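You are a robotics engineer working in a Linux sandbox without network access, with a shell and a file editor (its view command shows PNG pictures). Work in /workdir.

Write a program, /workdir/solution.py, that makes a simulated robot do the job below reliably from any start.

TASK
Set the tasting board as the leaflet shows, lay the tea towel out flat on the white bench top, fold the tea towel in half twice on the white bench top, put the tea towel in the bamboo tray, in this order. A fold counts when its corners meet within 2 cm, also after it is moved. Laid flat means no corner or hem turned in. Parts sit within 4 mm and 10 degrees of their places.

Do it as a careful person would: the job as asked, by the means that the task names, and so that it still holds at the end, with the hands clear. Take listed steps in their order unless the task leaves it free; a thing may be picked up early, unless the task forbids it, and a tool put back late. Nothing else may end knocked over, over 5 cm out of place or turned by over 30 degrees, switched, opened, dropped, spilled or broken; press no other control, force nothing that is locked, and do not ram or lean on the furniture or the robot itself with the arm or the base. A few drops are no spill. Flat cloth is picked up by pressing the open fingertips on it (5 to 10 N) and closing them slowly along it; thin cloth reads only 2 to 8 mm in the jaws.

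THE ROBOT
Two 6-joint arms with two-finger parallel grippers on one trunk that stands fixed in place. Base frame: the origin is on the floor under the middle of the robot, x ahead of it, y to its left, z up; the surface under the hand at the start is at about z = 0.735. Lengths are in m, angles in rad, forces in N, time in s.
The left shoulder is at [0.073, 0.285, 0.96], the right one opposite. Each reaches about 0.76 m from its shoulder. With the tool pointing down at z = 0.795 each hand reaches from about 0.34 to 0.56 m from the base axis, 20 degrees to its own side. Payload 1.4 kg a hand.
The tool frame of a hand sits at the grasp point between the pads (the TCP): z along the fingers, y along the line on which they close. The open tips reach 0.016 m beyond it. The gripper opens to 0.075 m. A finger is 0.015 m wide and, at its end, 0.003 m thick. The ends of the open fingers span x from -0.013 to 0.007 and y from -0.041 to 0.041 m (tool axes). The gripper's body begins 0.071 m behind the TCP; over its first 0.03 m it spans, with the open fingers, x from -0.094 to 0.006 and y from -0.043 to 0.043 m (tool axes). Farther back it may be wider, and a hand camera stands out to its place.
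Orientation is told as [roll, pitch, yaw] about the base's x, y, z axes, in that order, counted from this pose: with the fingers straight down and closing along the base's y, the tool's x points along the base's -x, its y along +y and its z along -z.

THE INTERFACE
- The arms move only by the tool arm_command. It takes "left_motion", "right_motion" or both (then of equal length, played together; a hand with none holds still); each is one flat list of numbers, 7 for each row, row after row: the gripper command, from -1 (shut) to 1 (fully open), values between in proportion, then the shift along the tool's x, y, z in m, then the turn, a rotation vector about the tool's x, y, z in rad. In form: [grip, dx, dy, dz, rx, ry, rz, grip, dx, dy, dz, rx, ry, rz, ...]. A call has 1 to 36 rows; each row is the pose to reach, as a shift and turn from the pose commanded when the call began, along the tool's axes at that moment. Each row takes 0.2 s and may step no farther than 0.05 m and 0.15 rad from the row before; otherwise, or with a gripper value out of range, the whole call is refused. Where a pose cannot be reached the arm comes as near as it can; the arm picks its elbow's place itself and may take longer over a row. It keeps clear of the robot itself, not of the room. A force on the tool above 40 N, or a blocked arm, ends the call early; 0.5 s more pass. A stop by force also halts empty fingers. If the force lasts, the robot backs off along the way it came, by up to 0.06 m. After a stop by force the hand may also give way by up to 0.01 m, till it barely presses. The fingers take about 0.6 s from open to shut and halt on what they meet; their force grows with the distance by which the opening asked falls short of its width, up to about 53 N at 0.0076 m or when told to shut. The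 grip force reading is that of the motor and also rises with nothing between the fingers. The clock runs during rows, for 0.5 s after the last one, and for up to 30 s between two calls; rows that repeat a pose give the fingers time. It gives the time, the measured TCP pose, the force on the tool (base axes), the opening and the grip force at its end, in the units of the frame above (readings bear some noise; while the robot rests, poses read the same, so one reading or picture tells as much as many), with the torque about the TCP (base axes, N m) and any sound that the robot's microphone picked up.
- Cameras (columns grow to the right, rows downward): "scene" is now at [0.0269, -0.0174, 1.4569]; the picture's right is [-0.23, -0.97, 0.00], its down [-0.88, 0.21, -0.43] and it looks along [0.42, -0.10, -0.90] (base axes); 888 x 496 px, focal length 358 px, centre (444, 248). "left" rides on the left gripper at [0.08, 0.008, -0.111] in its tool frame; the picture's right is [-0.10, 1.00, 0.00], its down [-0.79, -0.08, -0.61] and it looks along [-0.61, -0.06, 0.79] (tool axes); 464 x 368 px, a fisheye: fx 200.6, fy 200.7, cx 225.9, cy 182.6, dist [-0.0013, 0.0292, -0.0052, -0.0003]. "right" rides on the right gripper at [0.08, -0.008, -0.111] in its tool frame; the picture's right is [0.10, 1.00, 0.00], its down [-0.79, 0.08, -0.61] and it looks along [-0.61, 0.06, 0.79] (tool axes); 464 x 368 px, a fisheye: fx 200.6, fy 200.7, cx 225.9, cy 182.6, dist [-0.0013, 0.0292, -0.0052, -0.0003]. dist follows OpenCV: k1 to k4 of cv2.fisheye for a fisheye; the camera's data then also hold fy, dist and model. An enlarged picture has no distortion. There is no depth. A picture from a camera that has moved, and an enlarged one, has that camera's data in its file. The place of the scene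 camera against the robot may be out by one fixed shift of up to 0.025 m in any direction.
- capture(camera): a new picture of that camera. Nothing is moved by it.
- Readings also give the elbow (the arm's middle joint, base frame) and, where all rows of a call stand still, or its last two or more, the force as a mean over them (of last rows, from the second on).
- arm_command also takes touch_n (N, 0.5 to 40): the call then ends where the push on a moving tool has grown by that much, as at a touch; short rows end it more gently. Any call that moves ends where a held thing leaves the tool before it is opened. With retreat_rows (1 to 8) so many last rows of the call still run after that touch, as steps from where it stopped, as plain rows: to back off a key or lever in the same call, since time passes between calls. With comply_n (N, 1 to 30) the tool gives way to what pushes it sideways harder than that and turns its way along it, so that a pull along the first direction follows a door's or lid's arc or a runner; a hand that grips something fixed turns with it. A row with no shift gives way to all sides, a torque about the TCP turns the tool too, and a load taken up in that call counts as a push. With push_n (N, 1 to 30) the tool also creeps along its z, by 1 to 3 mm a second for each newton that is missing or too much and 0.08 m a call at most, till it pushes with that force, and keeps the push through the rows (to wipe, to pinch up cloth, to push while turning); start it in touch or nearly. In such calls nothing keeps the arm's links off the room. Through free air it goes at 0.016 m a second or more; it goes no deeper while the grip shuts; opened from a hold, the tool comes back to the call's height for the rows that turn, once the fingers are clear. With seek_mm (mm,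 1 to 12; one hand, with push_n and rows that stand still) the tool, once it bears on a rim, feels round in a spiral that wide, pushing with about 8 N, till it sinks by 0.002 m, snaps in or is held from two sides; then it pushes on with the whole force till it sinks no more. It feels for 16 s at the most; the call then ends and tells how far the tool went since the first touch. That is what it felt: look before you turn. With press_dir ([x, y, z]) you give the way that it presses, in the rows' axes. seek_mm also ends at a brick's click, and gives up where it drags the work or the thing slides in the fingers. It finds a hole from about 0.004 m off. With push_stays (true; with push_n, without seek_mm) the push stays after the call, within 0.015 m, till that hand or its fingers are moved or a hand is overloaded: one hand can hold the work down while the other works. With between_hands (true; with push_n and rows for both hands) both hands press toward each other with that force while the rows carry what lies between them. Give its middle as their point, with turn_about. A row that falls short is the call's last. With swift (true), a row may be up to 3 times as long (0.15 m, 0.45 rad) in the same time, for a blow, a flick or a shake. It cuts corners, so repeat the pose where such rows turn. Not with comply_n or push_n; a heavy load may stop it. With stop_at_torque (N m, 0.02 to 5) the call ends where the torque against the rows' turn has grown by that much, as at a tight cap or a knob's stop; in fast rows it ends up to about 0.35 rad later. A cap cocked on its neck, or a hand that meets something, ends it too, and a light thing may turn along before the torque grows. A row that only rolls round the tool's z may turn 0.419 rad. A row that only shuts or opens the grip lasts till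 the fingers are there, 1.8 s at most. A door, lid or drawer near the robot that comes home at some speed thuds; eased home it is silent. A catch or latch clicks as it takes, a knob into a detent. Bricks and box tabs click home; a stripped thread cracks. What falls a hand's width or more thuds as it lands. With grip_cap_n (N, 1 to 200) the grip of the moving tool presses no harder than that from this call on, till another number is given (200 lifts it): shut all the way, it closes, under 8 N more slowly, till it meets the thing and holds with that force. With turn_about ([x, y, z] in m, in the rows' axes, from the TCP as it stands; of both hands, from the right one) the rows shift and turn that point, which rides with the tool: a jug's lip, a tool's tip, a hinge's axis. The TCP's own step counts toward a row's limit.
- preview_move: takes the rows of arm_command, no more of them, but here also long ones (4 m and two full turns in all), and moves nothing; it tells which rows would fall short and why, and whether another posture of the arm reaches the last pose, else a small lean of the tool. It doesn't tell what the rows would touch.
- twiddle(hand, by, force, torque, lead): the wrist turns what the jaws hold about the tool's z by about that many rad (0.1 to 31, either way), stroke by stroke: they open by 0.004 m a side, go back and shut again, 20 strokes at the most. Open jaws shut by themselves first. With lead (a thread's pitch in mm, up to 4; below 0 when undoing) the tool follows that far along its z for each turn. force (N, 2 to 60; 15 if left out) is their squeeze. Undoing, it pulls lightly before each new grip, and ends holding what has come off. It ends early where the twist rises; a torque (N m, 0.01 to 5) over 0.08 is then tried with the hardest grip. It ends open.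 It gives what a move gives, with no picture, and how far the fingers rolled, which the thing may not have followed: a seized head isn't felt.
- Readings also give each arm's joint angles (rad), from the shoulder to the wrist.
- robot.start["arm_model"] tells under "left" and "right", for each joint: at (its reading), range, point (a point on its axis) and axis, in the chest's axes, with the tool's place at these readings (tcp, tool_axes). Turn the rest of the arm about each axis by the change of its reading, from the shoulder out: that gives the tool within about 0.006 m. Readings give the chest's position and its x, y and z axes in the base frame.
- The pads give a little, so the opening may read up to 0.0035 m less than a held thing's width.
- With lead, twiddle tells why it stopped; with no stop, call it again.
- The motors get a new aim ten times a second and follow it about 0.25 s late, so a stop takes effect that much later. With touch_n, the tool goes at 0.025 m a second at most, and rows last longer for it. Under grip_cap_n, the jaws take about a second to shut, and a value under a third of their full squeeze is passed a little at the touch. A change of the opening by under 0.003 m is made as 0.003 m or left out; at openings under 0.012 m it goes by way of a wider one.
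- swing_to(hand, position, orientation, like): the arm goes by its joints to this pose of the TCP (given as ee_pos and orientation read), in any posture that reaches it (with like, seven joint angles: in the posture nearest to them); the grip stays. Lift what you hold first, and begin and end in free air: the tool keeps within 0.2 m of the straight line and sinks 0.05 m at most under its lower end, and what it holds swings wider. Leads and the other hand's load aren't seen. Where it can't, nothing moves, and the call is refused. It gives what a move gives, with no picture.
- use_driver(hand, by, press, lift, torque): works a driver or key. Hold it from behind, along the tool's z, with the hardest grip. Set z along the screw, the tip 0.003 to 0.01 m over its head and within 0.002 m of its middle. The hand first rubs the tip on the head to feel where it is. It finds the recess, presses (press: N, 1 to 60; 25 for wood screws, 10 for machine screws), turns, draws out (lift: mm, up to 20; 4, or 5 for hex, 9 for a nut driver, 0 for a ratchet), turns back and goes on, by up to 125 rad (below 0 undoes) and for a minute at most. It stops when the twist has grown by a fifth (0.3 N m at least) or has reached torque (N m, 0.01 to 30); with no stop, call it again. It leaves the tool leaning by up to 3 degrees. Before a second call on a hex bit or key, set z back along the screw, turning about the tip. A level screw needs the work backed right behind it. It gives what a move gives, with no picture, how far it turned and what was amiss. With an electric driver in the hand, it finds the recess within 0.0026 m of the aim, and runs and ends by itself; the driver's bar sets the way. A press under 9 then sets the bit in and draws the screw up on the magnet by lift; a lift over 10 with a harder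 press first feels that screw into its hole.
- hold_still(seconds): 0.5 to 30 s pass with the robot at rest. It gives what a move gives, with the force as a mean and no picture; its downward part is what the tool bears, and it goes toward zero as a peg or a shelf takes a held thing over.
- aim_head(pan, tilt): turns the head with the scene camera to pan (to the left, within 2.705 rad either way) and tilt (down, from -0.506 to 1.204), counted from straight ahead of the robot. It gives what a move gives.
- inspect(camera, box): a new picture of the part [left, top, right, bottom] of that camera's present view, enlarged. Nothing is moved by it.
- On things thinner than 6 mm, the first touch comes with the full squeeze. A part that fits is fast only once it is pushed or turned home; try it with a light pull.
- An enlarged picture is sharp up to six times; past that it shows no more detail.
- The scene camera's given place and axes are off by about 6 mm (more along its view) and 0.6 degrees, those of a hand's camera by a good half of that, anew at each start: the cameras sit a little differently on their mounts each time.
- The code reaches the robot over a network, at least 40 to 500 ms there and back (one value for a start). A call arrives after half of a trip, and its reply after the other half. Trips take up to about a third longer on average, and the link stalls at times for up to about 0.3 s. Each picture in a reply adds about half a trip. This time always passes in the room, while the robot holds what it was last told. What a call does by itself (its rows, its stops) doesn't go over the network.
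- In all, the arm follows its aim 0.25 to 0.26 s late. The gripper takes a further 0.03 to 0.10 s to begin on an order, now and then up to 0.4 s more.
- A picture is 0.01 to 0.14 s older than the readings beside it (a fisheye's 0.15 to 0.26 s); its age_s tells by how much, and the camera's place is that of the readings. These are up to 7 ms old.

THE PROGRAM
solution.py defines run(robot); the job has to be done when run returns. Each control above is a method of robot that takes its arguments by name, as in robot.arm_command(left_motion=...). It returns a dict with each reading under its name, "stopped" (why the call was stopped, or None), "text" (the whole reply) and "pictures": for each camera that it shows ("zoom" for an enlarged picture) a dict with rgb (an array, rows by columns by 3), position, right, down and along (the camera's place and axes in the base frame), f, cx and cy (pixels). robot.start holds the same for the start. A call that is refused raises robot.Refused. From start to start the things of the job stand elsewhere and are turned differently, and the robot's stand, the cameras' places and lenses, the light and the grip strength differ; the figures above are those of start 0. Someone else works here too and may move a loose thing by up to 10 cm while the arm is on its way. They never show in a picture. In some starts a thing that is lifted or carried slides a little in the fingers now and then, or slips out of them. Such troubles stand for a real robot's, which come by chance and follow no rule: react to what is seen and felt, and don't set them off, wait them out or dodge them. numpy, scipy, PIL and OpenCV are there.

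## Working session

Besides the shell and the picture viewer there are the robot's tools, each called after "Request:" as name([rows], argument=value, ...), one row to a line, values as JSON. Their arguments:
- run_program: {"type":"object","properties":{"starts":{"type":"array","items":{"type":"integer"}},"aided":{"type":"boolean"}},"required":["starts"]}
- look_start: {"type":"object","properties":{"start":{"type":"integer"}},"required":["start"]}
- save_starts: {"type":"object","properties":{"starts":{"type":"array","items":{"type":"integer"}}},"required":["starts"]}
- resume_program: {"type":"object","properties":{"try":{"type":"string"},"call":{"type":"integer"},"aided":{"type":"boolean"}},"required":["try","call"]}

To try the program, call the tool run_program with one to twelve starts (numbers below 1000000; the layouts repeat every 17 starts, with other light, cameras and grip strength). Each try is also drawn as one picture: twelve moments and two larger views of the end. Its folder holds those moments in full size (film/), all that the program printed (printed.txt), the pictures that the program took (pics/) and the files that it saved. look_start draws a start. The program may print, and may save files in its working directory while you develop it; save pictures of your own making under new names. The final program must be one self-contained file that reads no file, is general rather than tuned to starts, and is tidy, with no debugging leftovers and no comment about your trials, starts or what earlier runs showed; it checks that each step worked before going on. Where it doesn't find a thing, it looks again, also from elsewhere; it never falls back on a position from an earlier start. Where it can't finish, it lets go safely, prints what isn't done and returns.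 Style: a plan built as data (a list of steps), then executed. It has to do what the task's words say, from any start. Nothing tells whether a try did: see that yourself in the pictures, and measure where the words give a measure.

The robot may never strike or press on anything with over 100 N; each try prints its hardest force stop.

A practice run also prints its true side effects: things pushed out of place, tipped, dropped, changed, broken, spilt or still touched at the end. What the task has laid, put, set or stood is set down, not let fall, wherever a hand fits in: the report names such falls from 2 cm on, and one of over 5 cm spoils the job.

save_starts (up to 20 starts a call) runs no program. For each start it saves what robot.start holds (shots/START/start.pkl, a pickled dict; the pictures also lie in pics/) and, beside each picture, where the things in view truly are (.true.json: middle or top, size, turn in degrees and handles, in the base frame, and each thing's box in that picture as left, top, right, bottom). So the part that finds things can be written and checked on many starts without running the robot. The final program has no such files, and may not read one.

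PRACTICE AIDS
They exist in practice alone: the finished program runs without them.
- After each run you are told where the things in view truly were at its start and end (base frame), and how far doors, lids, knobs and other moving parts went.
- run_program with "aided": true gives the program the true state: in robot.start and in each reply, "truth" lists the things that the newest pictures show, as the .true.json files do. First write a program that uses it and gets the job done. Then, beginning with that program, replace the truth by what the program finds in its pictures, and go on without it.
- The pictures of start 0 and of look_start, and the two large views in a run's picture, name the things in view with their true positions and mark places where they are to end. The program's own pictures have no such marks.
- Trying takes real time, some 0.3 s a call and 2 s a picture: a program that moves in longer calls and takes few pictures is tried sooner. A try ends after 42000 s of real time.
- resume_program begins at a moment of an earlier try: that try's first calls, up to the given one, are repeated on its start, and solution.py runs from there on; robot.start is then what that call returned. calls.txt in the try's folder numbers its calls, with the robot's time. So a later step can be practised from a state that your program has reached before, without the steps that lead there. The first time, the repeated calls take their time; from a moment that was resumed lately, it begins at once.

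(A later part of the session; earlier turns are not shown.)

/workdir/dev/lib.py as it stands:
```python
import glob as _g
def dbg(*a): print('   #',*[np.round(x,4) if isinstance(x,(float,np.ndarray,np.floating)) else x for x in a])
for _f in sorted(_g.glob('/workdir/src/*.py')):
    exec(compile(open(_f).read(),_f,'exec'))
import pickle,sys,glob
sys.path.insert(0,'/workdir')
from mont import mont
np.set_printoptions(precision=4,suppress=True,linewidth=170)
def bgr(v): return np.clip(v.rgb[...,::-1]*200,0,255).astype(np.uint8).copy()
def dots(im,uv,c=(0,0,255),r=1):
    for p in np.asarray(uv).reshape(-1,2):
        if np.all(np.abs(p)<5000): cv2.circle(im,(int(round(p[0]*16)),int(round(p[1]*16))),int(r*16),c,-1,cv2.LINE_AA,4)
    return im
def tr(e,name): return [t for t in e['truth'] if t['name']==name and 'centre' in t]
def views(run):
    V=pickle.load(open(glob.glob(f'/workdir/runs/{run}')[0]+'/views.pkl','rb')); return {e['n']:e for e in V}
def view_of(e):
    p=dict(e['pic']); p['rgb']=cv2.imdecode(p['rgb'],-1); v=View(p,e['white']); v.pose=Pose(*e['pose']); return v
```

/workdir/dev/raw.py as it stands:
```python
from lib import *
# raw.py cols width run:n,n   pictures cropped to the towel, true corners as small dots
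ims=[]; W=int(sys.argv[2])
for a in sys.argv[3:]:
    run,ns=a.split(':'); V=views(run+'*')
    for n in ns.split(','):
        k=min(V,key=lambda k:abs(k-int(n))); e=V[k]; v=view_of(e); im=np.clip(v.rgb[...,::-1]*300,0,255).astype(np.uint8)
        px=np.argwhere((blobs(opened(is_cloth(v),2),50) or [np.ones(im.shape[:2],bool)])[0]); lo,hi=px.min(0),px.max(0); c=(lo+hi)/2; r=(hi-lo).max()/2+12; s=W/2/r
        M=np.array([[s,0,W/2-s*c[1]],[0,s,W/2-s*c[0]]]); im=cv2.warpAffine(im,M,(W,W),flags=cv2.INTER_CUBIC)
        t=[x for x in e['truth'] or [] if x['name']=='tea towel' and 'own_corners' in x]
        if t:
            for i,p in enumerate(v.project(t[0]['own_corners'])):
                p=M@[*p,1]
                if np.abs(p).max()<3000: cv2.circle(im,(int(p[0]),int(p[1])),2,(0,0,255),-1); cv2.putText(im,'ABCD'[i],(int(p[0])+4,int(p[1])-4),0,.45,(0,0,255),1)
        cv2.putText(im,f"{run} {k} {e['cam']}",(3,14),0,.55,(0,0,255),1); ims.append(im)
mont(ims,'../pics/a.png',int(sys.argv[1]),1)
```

View /workdir/pics/a.png

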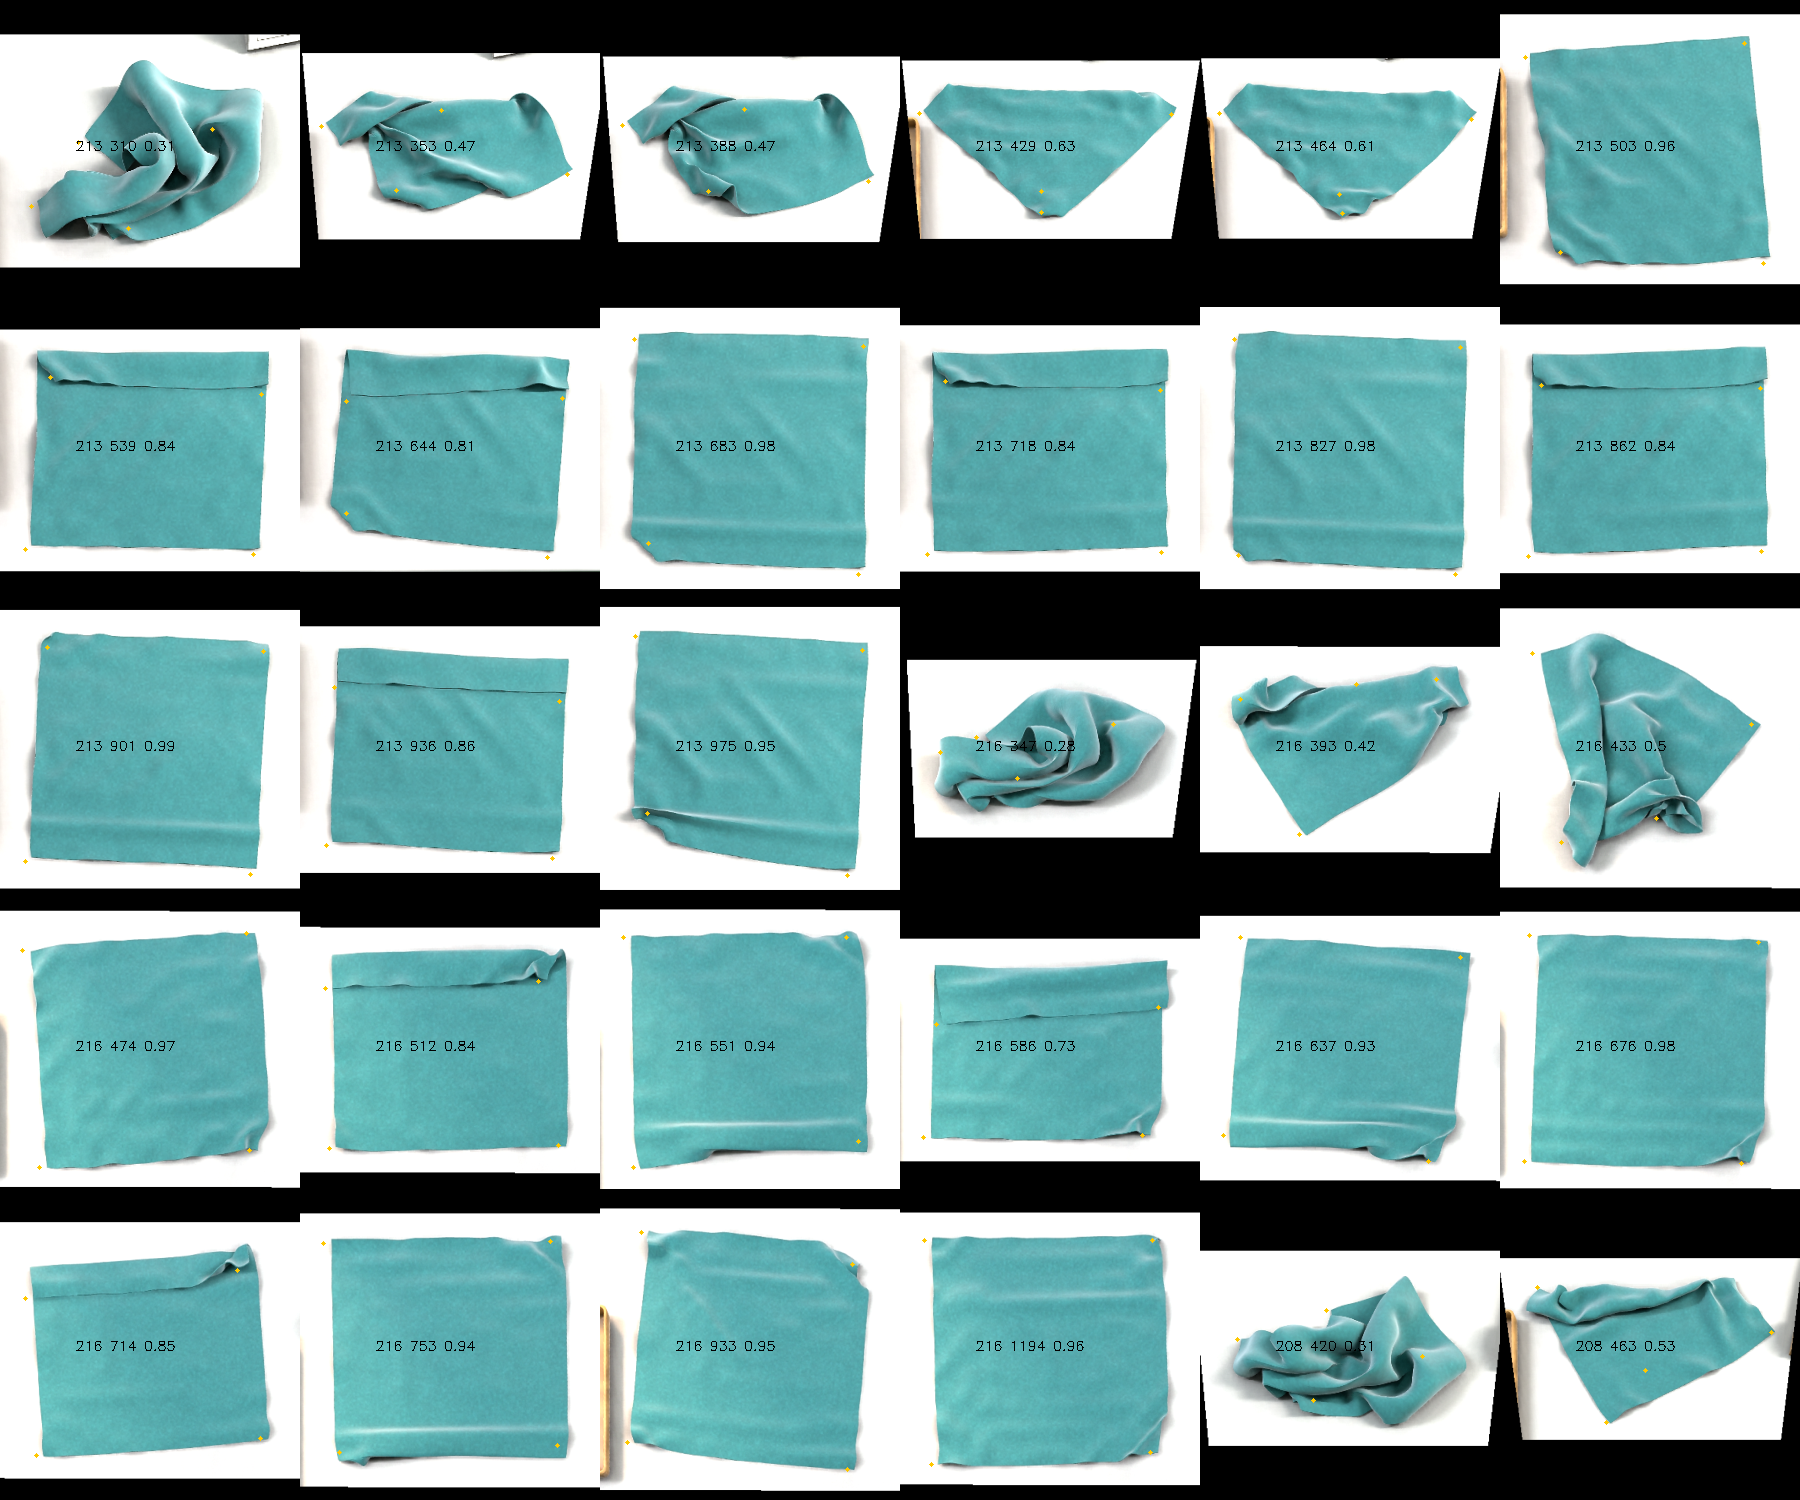

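```bash
cd /workdir/runs; awk '$1>=1026 && $1<=1085' 037_start206/dbg.txt | grep -v PREVIEW | cut -c1-230; echo; awk '$1>=1089 && $1<=1112' 037_start204/dbg.txt | grep -v PREVIEW | cut -c1-230; cat ../dev/nips.py | head -30
```

```text
1026 1517.7 TRUE look 0.96 0.753 [[604, -167, 736], [607, 109, 736], [331, 143, 737], [319, -148, 736]]
1026 1517.7 GAPS lay_out 7/5 6/4 24/18 1/2 0/0 2/0 0/0 0/0 0.9943
1026 1517.7 LAY turn_over 0.024
1030 1531.3 cloth seen left [ 1.604 -3.644  0.256] [0.005 0.009 0.255] 0.8036
1032 1532.9 cloth seen right [-7.528 -1.687 -0.609] [ 0.    -0.038  1.48 ] 0.9388
1036 1537.5 cloth seen left [-0.13   2.462 -0.243] [ 0.004 -0.004  0.083] 0.8364
1036 1537.5 hover left [-0.091 -2.671  7.446]
1039 1540.8 cloth seen left [-2.449  0.007  0.012] [ 0.012 -0.011 -0.063] 1.0
1039 1540.8 pressed left 1.354 [ 2.566 -1.872 -0.011] [0.6, -0.5, 9.5]
1042 1544.3 cloth seen right [ 1.205 -1.275 -0.891] [-0.001 -0.024  0.553] 1.0
1042 1544.3 hover right [-1.168  1.81   8.811]
1045 1547.6 cloth seen right [ 1.26  -3.182 -0.054] [-0.003 -0.04   1.066] 0.9767
1045 1547.6 pressed right -4.2106 [-2.82   5.245  0.057] [-1.9, -0.9, 12.4]
1045 1547.6 TRUE pressed 0.97 0.753 [[604, -167, 736], [607, 109, 736], [329, 141, 737], [316, -151, 736]] ('l', [378, 125, 736], 42.9) ('r', [357, -136, 736], 42.9)
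1047 1552.3 TRUE shut 0.92 0.753 [[596, -165, 736], [593, 114, 736], [317, 137, 736], [338, -151, 736]] ('l', [389, 124, 735], 0.0) ('r', [369, -138, 736], 2.3)
1048 1553.4 PRINT lay the towel out flat: the fingers don't hold the towel
1050 1556.1 TRUE opened 0.95 0.753 [[597, -165, 736], [593, 114, 736], [316, 136, 736], [312, -152, 736]] ('l', [390, 124, 749], 36.0) ('r', [368, -139, 751], 36.3)
1058 1570.5 survey [ 0.579 -0.36   0.751] -93.6637 ['teapot', 'lid', 'cup 1', 'cup 2', 'cup 3']
1060 1570.5 survey [ 0.579 -0.36   0.751] -93.6562 ['teapot', 'lid', 'cup 1', 'cup 2', 'cup 3']
1061 1570.5 TRUE look 0.95 0.753 [[597, -165, 736], [593, 114, 736], [316, 136, 736], [312, -152, 736]]
1061 1570.5 GAPS None 11/5 4/4 26/17 0/2 0/0 2/0 0/0 9/0 0.9781
1061 1570.5 LAY turn_over 0.024
1065 1584.2 cloth seen left [ 3.184 -2.416  0.695] [ 0.    -0.046 -0.488] 0.8088
1067 1585.7 cloth seen right [-1.046 -2.318  1.763] [ 0.027  0.115 -1.022] 0.7188
1071 1590.4 cloth seen left [ 0.197  2.951 -0.471] [-0.003 -0.062 -0.579] 0.791
1071 1590.4 hover left [ 0.922 -2.848  9.103]
1074 1593.7 cloth seen left [-1.383  0.692  0.022] [-0.002 -0.035 -0.362] 0.9231
1074 1593.7 pressed left 1.0966 [ 2.122 -2.926  0.076] [0.0, 0.1, 8.8]
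1077 1597.2 cloth seen right [ 0.723 -4.294 -0.579] [ 0.015  0.097 -0.545] 0.7593
1077 1597.2 hover right [-0.525  3.999  8.169]
1080 1600.5 cloth seen right [-1.183  2.736  0.064] [ 0.004  0.016 -0.073] 0.7955
1080 1600.5 pressed right 4.7314 [-2.939 -1.84  -0.065] [1.2, -0.6, 6.5]
1080 1600.5 TRUE pressed 0.96 0.753 [[597, -165, 736], [593, 114, 736], [314, 134, 736], [310, -152, 736]] ('l', [374, 123, 736], 42.9) ('r', [356, -147, 736], 43.2)
1082 1605.1 TRUE shut 0.92 0.753 [[591, -162, 736], [583, 116, 736], [305, 134, 736], [337, -155, 736]] ('l', [387, 121, 735], 0.0) ('r', [367, -146, 736], 1.7)
1083 1606.2 PRINT lay the towel out flat: the fingers don't hold the towel
1085 1608.8 TRUE opened 0.95 0.753 [[591, -162, 736], [583, 116, 736], [304, 133, 736], [309, -154, 736]] ('l', [387, 120, 750], 36.0) ('r', [368, -144, 753], 35.6)

1089 1422.1 TRUE look 0.95 0.753 [[275, -223, 736], [555, -191, 753], [555, 75, 739], [274, 57, 738]]
1089 1422.1 GAPS lay_out 6/4 13/12 7/5 8/3 0/0 0/0 0/0 0/0 0.9878
1089 1422.1 LAY turn_over 0.024
1093 1434.0 cloth seen left [-3.539 -0.681  2.215] [-0.001 -0.018 -0.83 ] 0.92
1095 1435.3 cloth seen right [8.945 0.309 0.412] [-0.004 -0.04   0.501] 0.7895
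1099 1439.4 cloth seen left [1.827 1.718 0.381] [-0.    -0.    -0.027] 0.9318
1099 1439.4 hover left [-1.523 -1.524  6.689]
1102 1442.8 cloth seen left [-2.624 -0.608 -0.038] [ 0.003 -0.038 -0.893] 0.9535
1102 1442.8 pressed left 5.2115 [-1.693  0.359  0.039] [1.8, -1.8, 7.2]
1105 1445.9 cloth seen right [-0.7   -1.798  0.144] [ 0.003 -0.058  0.988] 0.7925
1105 1445.9 hover right [0.003 1.851 7.013]
1108 1449.3 cloth seen right [-0.411 -1.048 -0.001] [ 0.001  0.003 -0.025] 0.8113
1108 1449.3 pressed right -0.2127 [0.91  2.9   0.001] [-1.2, 0.1, 9.6]
1108 1449.3 TRUE pressed 0.95 0.753 [[275, -222, 736], [555, -191, 753], [555, 75, 739], [273, 59, 736]] ('l', [313, 46, 736], 41.7) ('r', [324, -215, 736], 41.4)
1110 1453.6 TRUE shut 0.92 0.753 [[264, -219, 736], [544, -195, 753], [549, 73, 739], [294, 60, 736]] ('l', [326, 51, 736], 2.2) ('r', [335, -214, 735], 0.0)
1111 1454.6 PRINT lay the towel out flat: the fingers don't hold the towel
from lib import *
ims=[]
for a in sys.argv[2:]:
    run,ns=a.split(':'); V=views(run)
    for n in ns.split(','):
        k=min(V,key=lambda k:abs(k-int(n.rstrip('x')))); e=V[k]; v=view_of(e); im=np.clip((np.clip(v.rgb[...,::-1],0,9)**0.8)*230,0,255).astype(np.uint8)
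        T=Pose(*e['tools'][e['cam']]); c=v.project(T([0,0,0.016])).astype(int)
        im=cv2.resize(im[max(c[1]-65,0):c[1]+35,c[0]-65:c[0]+65],None,fx=2,fy=2,interpolation=cv2.INTER_CUBIC)
        cv2.putText(im,f"{run[-2:]} {n} roll {np.degrees(T.R[2,1]):.1f}",(3,14),0,.5,(0,0,255),1); ims.append(im)
mont(ims,'../pics/a.png',int(sys.argv[1]),1)
```

```bash
cd /workdir/dev; cat ../src/c_view.py; python3 raw.py 4 440 037_start206:1039,1045,1074,1080 037_start204:1102,1108,335,344
```

```text
# ---------------------------------------------------------------- pictures

class View:
    """A picture with its camera's data and white-balanced colour measures."""

    def __init__(self, picture, white=None, shift=(0, 0, 0)):
        self.rgb = np.asarray(picture["rgb"], np.float32)
        axes = np.array([picture["right"], picture["down"], picture["along"]], float).T
        self.pose = Pose(np.array(picture["position"], float) + axes @ shift, Rotation.from_matrix(axes).as_matrix())
        self.focal = np.array([picture["f"], picture.get("fy", picture["f"])])
        self.centre = np.array([picture["cx"], picture["cy"]]) - 0.5
        self.dist = picture.get("dist") if picture.get("model") == "fisheye" else None
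        self.size = np.array(self.rgb.shape[1::-1])
        self.white = self.bench_colour() if white is None else white
        self.rgb /= self.white
        r, g, b = np.moveaxis(self.rgb, -1, 0)
        total = r + g + b + 0.08
        self.light = total / 3
        self.warm = (r - b) / total
        self.red = np.minimum(1.25 * (r + b) - 2.5 * g, 1.5 * (r - g)) / total
        self.green = (g - r) / total
        self.glaze = np.maximum(self.green, 0)
        off_hue = cv2.blur(g - b, (3, 3))
        self.teal = (g - r - np.maximum(3 * off_hue, -off_hue)) / total

    def bench_colour(self):
        """The colour of the bright, nearly grey part of the picture."""
        px = cv2.blur(self.rgb, (3, 3))[::3, ::3].reshape(-1, 3)
        top, low = px.max(1), px.min(1)
        px = px[(low > 0.74 * top) & (top > 90) & (top < 250)]
        if len(px) < 50:
            return np.full(3, 200.0, np.float32)
        total = px.sum(1)
        level = np.percentile(total, 70)
        bright = px[total >= np.percentile(total, 40)]
        return (np.median(bright / bright.sum(1, keepdims=True), 0) * level).astype(np.float32)

    def project(self, points):
        c = (np.asarray(points, float) - self.pose.p) @ self.pose.R
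        if self.dist is None:
            return self.centre + self.focal * c[..., :2] / np.maximum(c[..., 2:], 1e-3)
        r = np.maximum(norm(c[..., :2]), 1e-9)
        return self.centre + self.focal * c[..., :2] * (self.bend(np.arctan2(r, c[..., 2])) / r)[..., None]

    def bend(self, t):
        return t * (1 + sum(k * t ** (2 * i + 2) for i, k in enumerate(self.dist)))

    def rays(self, pixels):
        xy = (np.asarray(pixels, float) - self.centre) / self.focal
        if self.dist is not None:
            r = np.maximum(norm(xy), 1e-9)
            t = r
            for _ in range(6):
                t = t - (self.bend(t) - r) * 0.9
            return lifted(xy * (np.sin(t) / r)[..., None], np.cos(t)) @ self.pose.R.T
        return unit(lifted(xy, 1.0)) @ self.pose.R.T

    def on_level(self, pixels, z):
        d = self.rays(pixels)
        return self.pose.p + d * ((z - self.pose.p[2]) / np.minimum(d[..., 2:], -1e-3))

    def shows(self, pixels, margin=2):
        inside = np.all((pixels >= margin) & (pixels <= self.size - 1 - margin), -1)
        if self.dist is not None:
            inside &= norm((pixels - self.centre) / self.focal) < 1.08
        return inside

    def covered(self, clouds, margin):
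        """A mask of the picture's part that convex clouds of points take up, grown by a margin in pixels."""
        mask = np.zeros(self.light.shape, np.uint8)
        for cloud in clouds:
            uv = np.clip(self.project(cloud), -2000, 2000)
            cv2.fillConvexPoly(mask, cv2.convexHull(np.round(uv).astype(np.int32)), 1)
        return grown(mask, margin)

    def box_round(self, points):
        uv = self.project(points)
        low = np.clip(uv.min(0), 0, self.size - 12)
        return floats([*low, *np.clip(uv.max(0), low + 10, self.size)])


def sample(image, pixels):
    """Bilinear values of an image at an array of pixel places."""
    uv = np.asarray(pixels, np.float32)
    flat = uv if uv.ndim == 3 else uv.reshape(1, -1, 2)
    values = cv2.remap(np.asarray(image, np.float32), flat, None, cv2.INTER_LINEAR, borderMode=cv2.BORDER_REPLICATE)
    return values.reshape(uv.shape[:-1] + image.shape[2:])


class Chart:
    """A square grid on a level plane, onto which pictures are drawn as seen from above."""

    def __init__(self, middle, half, cell, z=BENCH_Z):
        self.cell, self.z = cell, z
        self.origin = np.asarray(middle[:2], float) - half
        steps = np.arange(int(2 * half / cell) + 1)
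        self.shape = (len(steps), len(steps))
        self.points = lifted(self.place(np.stack(np.meshgrid(steps, steps), -1)), z)

    def place(self, cells):
        return self.origin + self.cell * np.asarray(cells, float)

    def cells(self, points):
        return (np.asarray(points, float)[..., :2] - self.origin) / self.cell

    def draw(self, view, image):
        uv = view.project(self.points)
        values = sample(image, uv)
        values[~view.shows(uv, 0)] = 0
        return values

    def read(self, image, points):
        return sample(image, self.cells(points))


def blobs(mask, least):
    """The connected parts of a mask with at least so many cells, the largest first."""
    count, labels, stats, _ = cv2.connectedComponentsWithStats(mask.astype(np.uint8), connectivity=4)
    order = sorted(range(1, count), key=lambda k: -stats[k, 4])
    return [labels == k for k in order if stats[k, 4] >= least]


def outline(mask):
    contours = cv2.findContours(mask.astype(np.uint8), cv2.RETR_EXTERNAL, cv2.CHAIN_APPROX_NONE)[0]
    return max(contours, key=cv2.contourArea)[:, 0].astype(float)


def disc(radius):
    return cv2.getStructuringElement(cv2.MORPH_ELLIPSE, (2 * int(radius) + 1,) * 2)


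def opened(mask, radius):
    return cv2.morphologyEx(mask.astype(np.uint8), cv2.MORPH_OPEN, disc(radius)) > 0


def closed(mask, radius):
    return cv2.morphologyEx(mask.astype(np.uint8), cv2.MORPH_CLOSE, disc(radius)) > 0


def grown(mask, radius):
    return cv2.dilate(mask.astype(np.uint8), disc(radius)) > 0


def find_slab(chart, evidence, half, yaws, band=0.02):
    """The best level pose for a rectangle with evidence for it inside and against it all round, and its score."""
    reach = int((norm(half) + band) / chart.cell) + 1
    steps = np.arange(-reach, reach + 1) * chart.cell
    grid = np.stack(np.meshgrid(steps, steps), -1)
    found = []
    for yaw in yaws:
        beyond = (np.abs(grid @ rot(UP * yaw)[:2, :2]) - half).max(-1)
        inside, around = beyond <= 0, (beyond > 0) & (beyond <= band)
        weights = inside / inside.sum() - around / max(around.sum(), 1)
        score = cv2.filter2D(evidence.astype(np.float32), -1, weights, borderType=cv2.BORDER_CONSTANT)
        _, best, _, cell = cv2.minMaxLoc(score)
        found.append((upright(at(chart.place(cell), chart.z), yaw), best / 2))
    return max(found, key=lambda f: f[1])


def round_spots(chart, mask, inner, outer, least):
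    """The places where a mask fills a circle of the inner radius and leaves a band beyond the outer one free."""
    reach = int(outer / chart.cell) + 5
    steps = np.arange(-reach, reach + 1) * chart.cell
    radius = np.hypot(*np.meshgrid(steps, steps))
    inside, around = radius <= inner, (radius >= outer) & (radius <= steps[-1])
    score = cv2.filter2D(mask.astype(np.float32), -1, inside / inside.sum() - around / around.sum())
    score = cv2.GaussianBlur(score, (0, 0), 0.003 / chart.cell)
    spots = []
    while score.max() > least and len(spots) < 30:
        cell = cv2.minMaxLoc(score)[3]
        spots.append(chart.place(cell))
        cv2.circle(score, cell, int(1.5 * outer / chart.cell), 0, -1)
    return spots


# A stretch of a thing's edges, in its own axes: points, their tangents, directions from inside to
# outside, the picture measure that falls across the edge, and the least fall that counts.
Edge = namedtuple("Edge", "points along outward measure fall")
Fit = namedtuple("Fit", "pose share")


def ring(radius, z, measure, fall, middle=(0.0, 0.0), count=48):
    angles = np.arange(count) * 2 * np.pi / count
    out = lifted(heading(angles), 0.0)
    return Edge(at(middle, z) + radius * out, np.cross(UP, out), out, measure, fall)


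def silhouette(eye, cloud, measure, fall, count=64):
    """The outline of a convex cloud of points as seen from eye."""
    sight = unit(cloud.mean(0) - eye)
    side = unit(np.cross(sight, [0.0, 1.0, 0.001]))
    out = heading(np.arange(count) * 2 * np.pi / count) @ np.array([side, np.cross(sight, side)])
    rays = (cloud - eye) / ((cloud - eye) @ sight)[:, None]
    return Edge(cloud[(rays @ out.T).argmax(0)], np.cross(sight, out), out, measure, fall)


def part_of(edge, keep):
    return Edge(edge.points[keep], edge.along[keep], edge.outward[keep], edge.measure, edge.fall)


def find_edge(view, pose, edge, reach, hidden):
    """Looks across an edge for its place in the picture: (points, pixel normals, pixels, number in view)."""
    points = pose(edge.points)
    uv = view.project(points)
    tangent = view.project(points + 1e-4 * edge.along @ pose.R.T) - uv
    normal = unit(tangent[:, ::-1] * [1, -1])
    outward = view.project(points + 1e-4 * edge.outward @ pose.R.T) - uv
    normal *= np.where(np.sum(normal * outward, 1) < 0, -1, 1)[:, None]
    scale = view.focal[0] / norm(pose.p - view.pose.p)
    span = max(reach * scale, 2.0)
    pace = max(0.5, span / 24)
    blur = max(0.8, span / 10, 0.00016 * scale) / pace
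    pad = int(3 * blur) + 1
    offsets = np.arange(-int(span / pace) - pad, int(span / pace) + pad + 1) * pace
    lines = uv[:, None] + offsets[None, :, None] * normal[:, None]
    image = getattr(view, edge.measure.lstrip("-")) * (-1 if edge.measure[0] == "-" else 1)
    profile = sum(sample(image, lines + side * unit(tangent)[:, None]) for side in (-1.2, 0, 1.2)) / 3
    fall = -ndimage.gaussian_filter1d(profile, blur, axis=1, order=1) * blur * 2.5
    usable = view.shows(lines)
    if hidden is not None:
        usable &= sample(hidden, lines) < 0.01
    usable = ndimage.minimum_filter1d(usable, 2 * pad - 1, axis=1)
    peak = (fall >= np.roll(fall, 1, 1)) & (fall > np.roll(fall, -1, 1)) & usable & (np.abs(offsets) <= span)
    score = np.where(peak & (fall > edge.fall), fall * (1 - 0.5 * (offsets / span) ** 2), 0)
    rows = np.flatnonzero(score.max(1) > 0)
    k = score.argmax(1)[rows]
    before, best, after = fall[rows, k - 1], fall[rows, k], fall[rows, k + 1]
    offset = offsets[k] + pace * 0.5 * (before - after) / np.minimum(before - 2 * best + after, -1e-9)
    in_view = usable[:, len(offsets) // 2].sum()
    return edge.points[rows], normal[rows], uv[rows] + offset[:, None] * normal[rows], in_view


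def fit_pose(views, edges_of, guess, slack, reaches, hidden=None, near=0.0005):
    """Moves a thing's pose till its edges lie on those in the pictures.

    slack: how far the guess may be out (shift along, then turn about the base's axes).
    reaches: how far to look for the edges in each round. share: the part of them that came near."""
    slack = np.maximum(np.asarray(slack, float), 1e-7)
    hidden = hidden or [None] * len(views)
    x, share = np.zeros(6), 0.0

    def moved(x):
        return Pose(guess.p + x[:3], rot(x[3:]) @ guess.R)

    for reach in reaches:
        pose = moved(x)
        found = [(view, *find_edge(view, pose, edge, reach, mask))
                 for view, mask in zip(views, hidden) for edge in edges_of(pose.inverse()(view.pose.p), reach)]
        if sum(len(f[1]) for f in found) < 10:
            return Fit(pose, 0.0)

        def misses(x):
            pose = moved(x)
            return np.concatenate([np.sum((view.project(pose(points)) - pixels) * normals, 1)
                                   * norm(pose(points) - view.pose.p) / view.focal[0]
                                   for view, points, normals, pixels, _ in found])

        noise = max(0.00012, reach / 12)
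        for width in (4, 2, 1, 1):
            miss = misses(x)
            slope = np.stack([(misses(x + 1e-5 * e) - miss) / 1e-5 for e in np.eye(6)], 1)
            weight = 0.2 / (1 + (miss / (2 * width * noise)) ** 2) ** 2 / noise ** 2
            x = x - np.linalg.solve(slope.T @ (slope * weight[:, None]) + np.diag(slack ** -2),
                                    slope.T @ (weight * miss) + x / slack ** 2)
        close = max(near, 0.7 * norm(guess.p - views[0].pose.p) / views[0].focal[0])
        share = np.sum(np.abs(misses(x)) < close) / max(sum(f[4] for f in found), 20)
    return Fit(moved(x), min(share, 1.0))
```

View /workdir/pics/a.png

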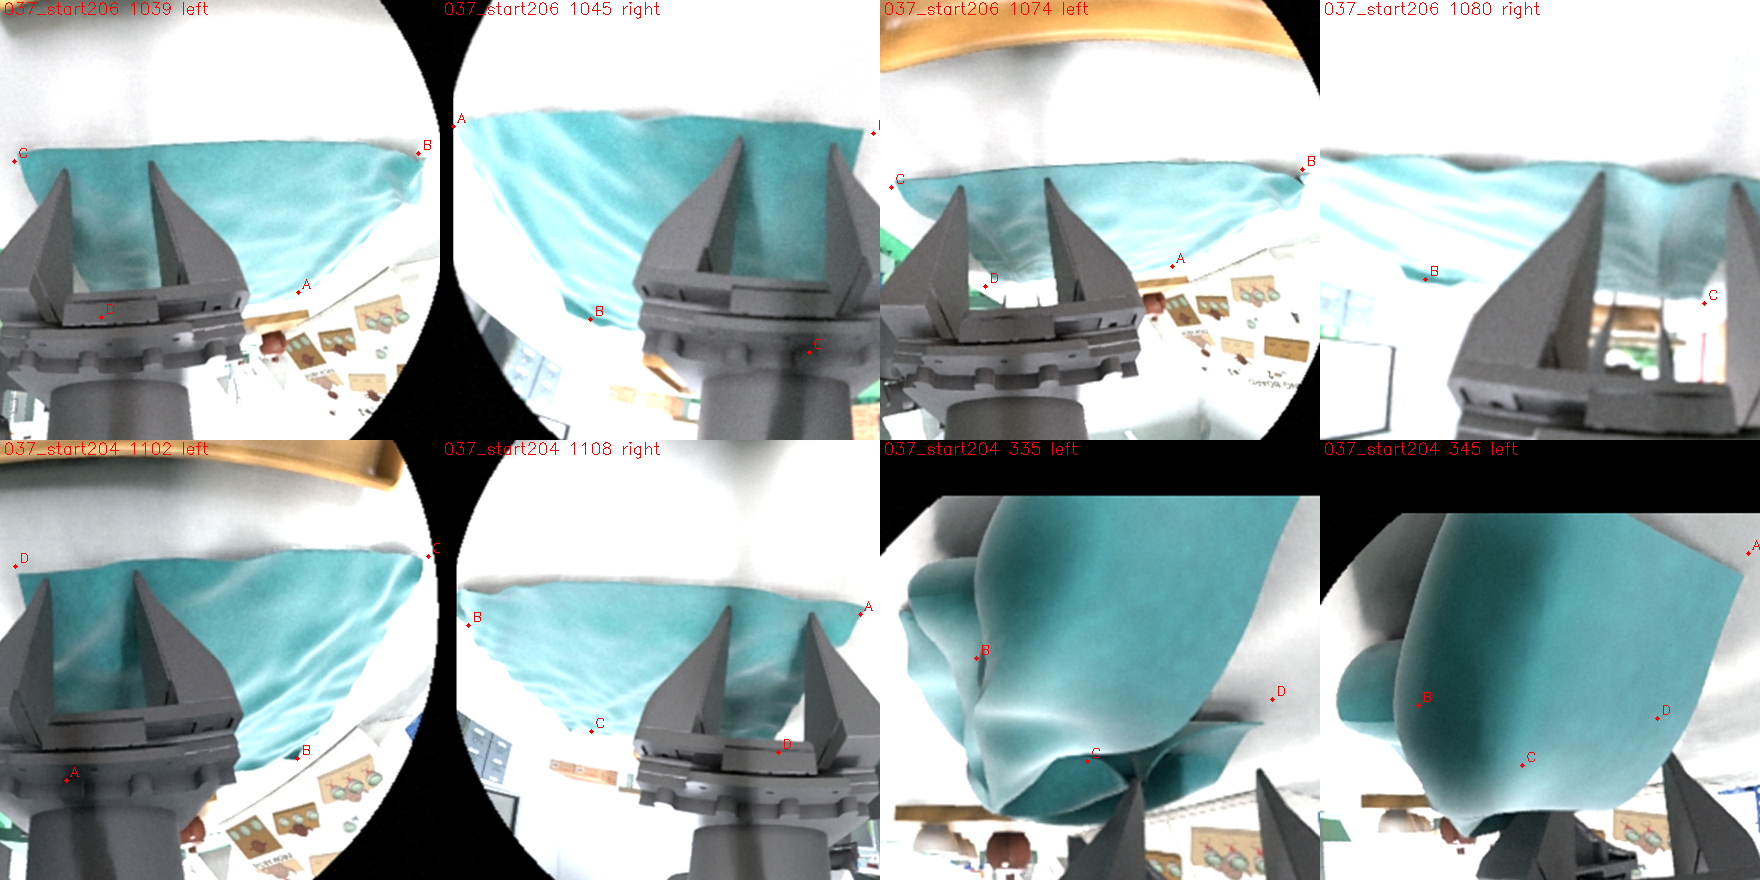

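```bash
cd /workdir/dev; cat lib.py | head -50; cat t30.py | head -30; grep -n "def cloth_of" -A8 t16.py t*.py | head -24; sed -n 1,117p ../src/d_things.py | grep -n "def \|^[A-Z]"
```

```text
import glob as _g
def dbg(*a): print('   #',*[np.round(x,4) if isinstance(x,(float,np.ndarray,np.floating)) else x for x in a])
for _f in sorted(_g.glob('/workdir/src/*.py')):
    exec(compile(open(_f).read(),_f,'exec'))
import pickle,sys,glob
sys.path.insert(0,'/workdir')
from mont import mont
np.set_printoptions(precision=4,suppress=True,linewidth=170)
def bgr(v): return np.clip(v.rgb[...,::-1]*200,0,255).astype(np.uint8).copy()
def dots(im,uv,c=(0,0,255),r=1):
    for p in np.asarray(uv).reshape(-1,2):
        if np.all(np.abs(p)<5000): cv2.circle(im,(int(round(p[0]*16)),int(round(p[1]*16))),int(r*16),c,-1,cv2.LINE_AA,4)
    return im
def tr(e,name): return [t for t in e['truth'] if t['name']==name and 'centre' in t]
def views(run):
    V=pickle.load(open(glob.glob(f'/workdir/runs/{run}')[0]+'/views.pkl','rb')); return {e['n']:e for e in V}
def view_of(e):
    p=dict(e['pic']); p['rgb']=cv2.imdecode(p['rgb'],-1); v=View(p,e['white']); v.pose=Pose(*e['pose']); return v
from t16 import *
import rounds,os,time
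def picture(v,c,sq,G,label,C=None,size=300):
    im,px=draw(c,None,label,size,v) if 0 else (None,None)
    im=np.clip(c.chart.draw(v,v.rgb)[...,::-1]*280,0,255).astype(np.uint8); k=size/im.shape[0]
    im=np.ascontiguousarray(cv2.resize(im,(size,size),interpolation=cv2.INTER_AREA).transpose(1,0,2)[::-1,::-1]); px=lambda p:(size-1-c.chart.cells(p)*k)[...,::-1]
    if sq is not None: cv2.polylines(im,[px(sq).round().astype(np.int32)],True,(0,0,255),1)
    for g in G:
        u=px(g.point-0.035*g.way).astype(int); cv2.putText(im,f'{g.size*1e3:.0f}',(int(u[0])-7,int(u[1])+5),0,.45,(0,0,255) if g.size>0.009 else (80,0,0),1)
    if C is not None:
        for u in px(np.array(C)[:,:2]).astype(int): cv2.circle(im,(int(u[0]),int(u[1])),2,(0,200,255),-1)
    cv2.putText(im,label,(size//4,size//2),0,.45,(0,0,0),1); return im
if __name__=='__main__':
  ims=[]
  for d in sorted(glob.glob('/workdir/runs/018_*')):
    R=[r for r in rounds.parse(d) if 'after' in r and 'laid' in r and r['after']['open']>=0.8]
    if not R: continue
    V=views(os.path.basename(d))
    for r in R[::2]:
        v=view_of(V[r['after']['n']]); c=cloth_of(v); t=time.time(); sq=c.square(0.0); G=c.gaps(sq)
        ims.append(picture(v,c,sq,G,f"{d[-3:]} {r['after']['n']} {r['after']['open']} {c.area/TOWEL_SIDE**2:.2f}",r['after']['C']))
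  print(time.time()-t,len(ims)); V=views('032*'); v=view_of(V[88]); c=cloth_of(v); sq=c.square(0.0,0.0)
  mont([picture(v,c,sq,c.gaps(sq),'032')]+ims[:19],'../pics/a.png',5,1)
t16.py:2:def cloth_of(v):
t16.py-3-    px=np.argwhere(blobs(opened(is_cloth(v),2),100)[0])[::20,::-1]
t16.py-4-    return Cloth(v,v.on_level(px,BENCH_Z))
t16.py-5-def draw(c,C=None,label='',size=380,view=None):
t16.py-6-    im=np.clip(c.chart.draw(view,view.rgb)[...,::-1]*250,0,255).astype(np.uint8); n=im.shape[0]; k=size/n
t16.py-7-    im=np.ascontiguousarray(cv2.resize(im,(size,size),interpolation=cv2.INTER_AREA if k<1 else cv2.INTER_LINEAR).transpose(1,0,2)[::-1,::-1])
t16.py-8-    px=lambda p:(size-1-c.chart.cells(p)*k)[...,::-1]
t16.py-9-    for q in c.corners():
t16.py-10-        u=px(q.point).astype(int); col=(0,0,255) if q.trust>0.4 else (255,0,0)
--
t16.py:2:def cloth_of(v):
t16.py-3-    px=np.argwhere(blobs(opened(is_cloth(v),2),100)[0])[::20,::-1]
t16.py-4-    return Cloth(v,v.on_level(px,BENCH_Z))
t16.py-5-def draw(c,C=None,label='',size=380,view=None):
t16.py-6-    im=np.clip(c.chart.draw(view,view.rgb)[...,::-1]*250,0,255).astype(np.uint8); n=im.shape[0]; k=size/n
t16.py-7-    im=np.ascontiguousarray(cv2.resize(im,(size,size),interpolation=cv2.INTER_AREA if k<1 else cv2.INTER_LINEAR).transpose(1,0,2)[::-1,::-1])
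t16.py-8-    px=lambda p:(size-1-c.chart.cells(p)*k)[...,::-1]
t16.py-9-    for q in c.corners():
t16.py-10-        u=px(q.point).astype(int); col=(0,0,255) if q.trust>0.4 else (255,0,0)
4:BOARD_HALF, BOARD_THICK, SEAT_DEPTH = np.array([0.1, 0.075]), 0.016, 0.005
5:BOARD_Z = BENCH_Z + BOARD_THICK
6:POT_SEAT = np.array([0.0, 0.036])
7:CUP_SEATS = np.array([[-0.0673, -0.0405], [0.0, -0.0405], [0.0673, -0.0405]])
8:POT_SEAT_RADIUS, CUP_SEAT_RADIUS = 0.0228, 0.0158
9:TRAY_HALF, TRAY_RIM_Z, TRAY_FLOOR_Z = np.array([0.1075, 0.1075]), BENCH_Z + 0.022, BENCH_Z + 0.004
10:BENCH_HALF = np.array([0.36, 0.6])
13:def slab_edges(eye, half, thick, corner=0.006, measure="warm"):
26:def board_edges(eye, reach):
34:def tray_edges(eye, reach):
38:def bench_edges(eye, reach):
45:def turned(profile):
51:def tube(knots):
60:CUP_BODY = turned([(14.5, 0), (22, 18), (24.3, 26), (25, 35)])
61:POT_BODY = turned([(21.4, 0), (27, 14), (29, 21), (29, 33), (26.3, 42), (21.1, 48)])
62:LID_BODY = turned([(16.6, 0), (22, 7), (22, 9.3), (6.5, 25), (3, 27)])
63:POT_LIMBS = np.concatenate([
66:CUP_MOUTH, POT_MOUTH = 0.0225, 0.0191
69:def cup_edges(eye, reach):
73:def pot_edges(eye, reach):
80:def lid_edges(eye, reach):
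84:def seated_pot_edges(eye, reach):
88:def seated_lid_edges(eye, reach):
96:Kind = namedtuple("Kind", "name body edges seated_edges radius height width held_at sunk drop play")
97:CUP = Kind("cup", CUP_BODY, cup_edges, cup_edges, 0.025, 0.035, 0.049, 0.028, 0.009, SEAT_DEPTH, 0.0011)
98:POT = Kind("teapot", POT_BODY, pot_edges, seated_pot_edges, 0.029, 0.048, 0.057, 0.027, 0.011, SEAT_DEPTH, 0.0011)
99:LID = Kind("lid", LID_BODY, lid_edges, seated_lid_edges, 0.022, 0.027, 0.0125, 0.022, 0.005, 0.007, 0.0016)
102:def finger_clouds(opening):
109:def finger_edges(opening):
```

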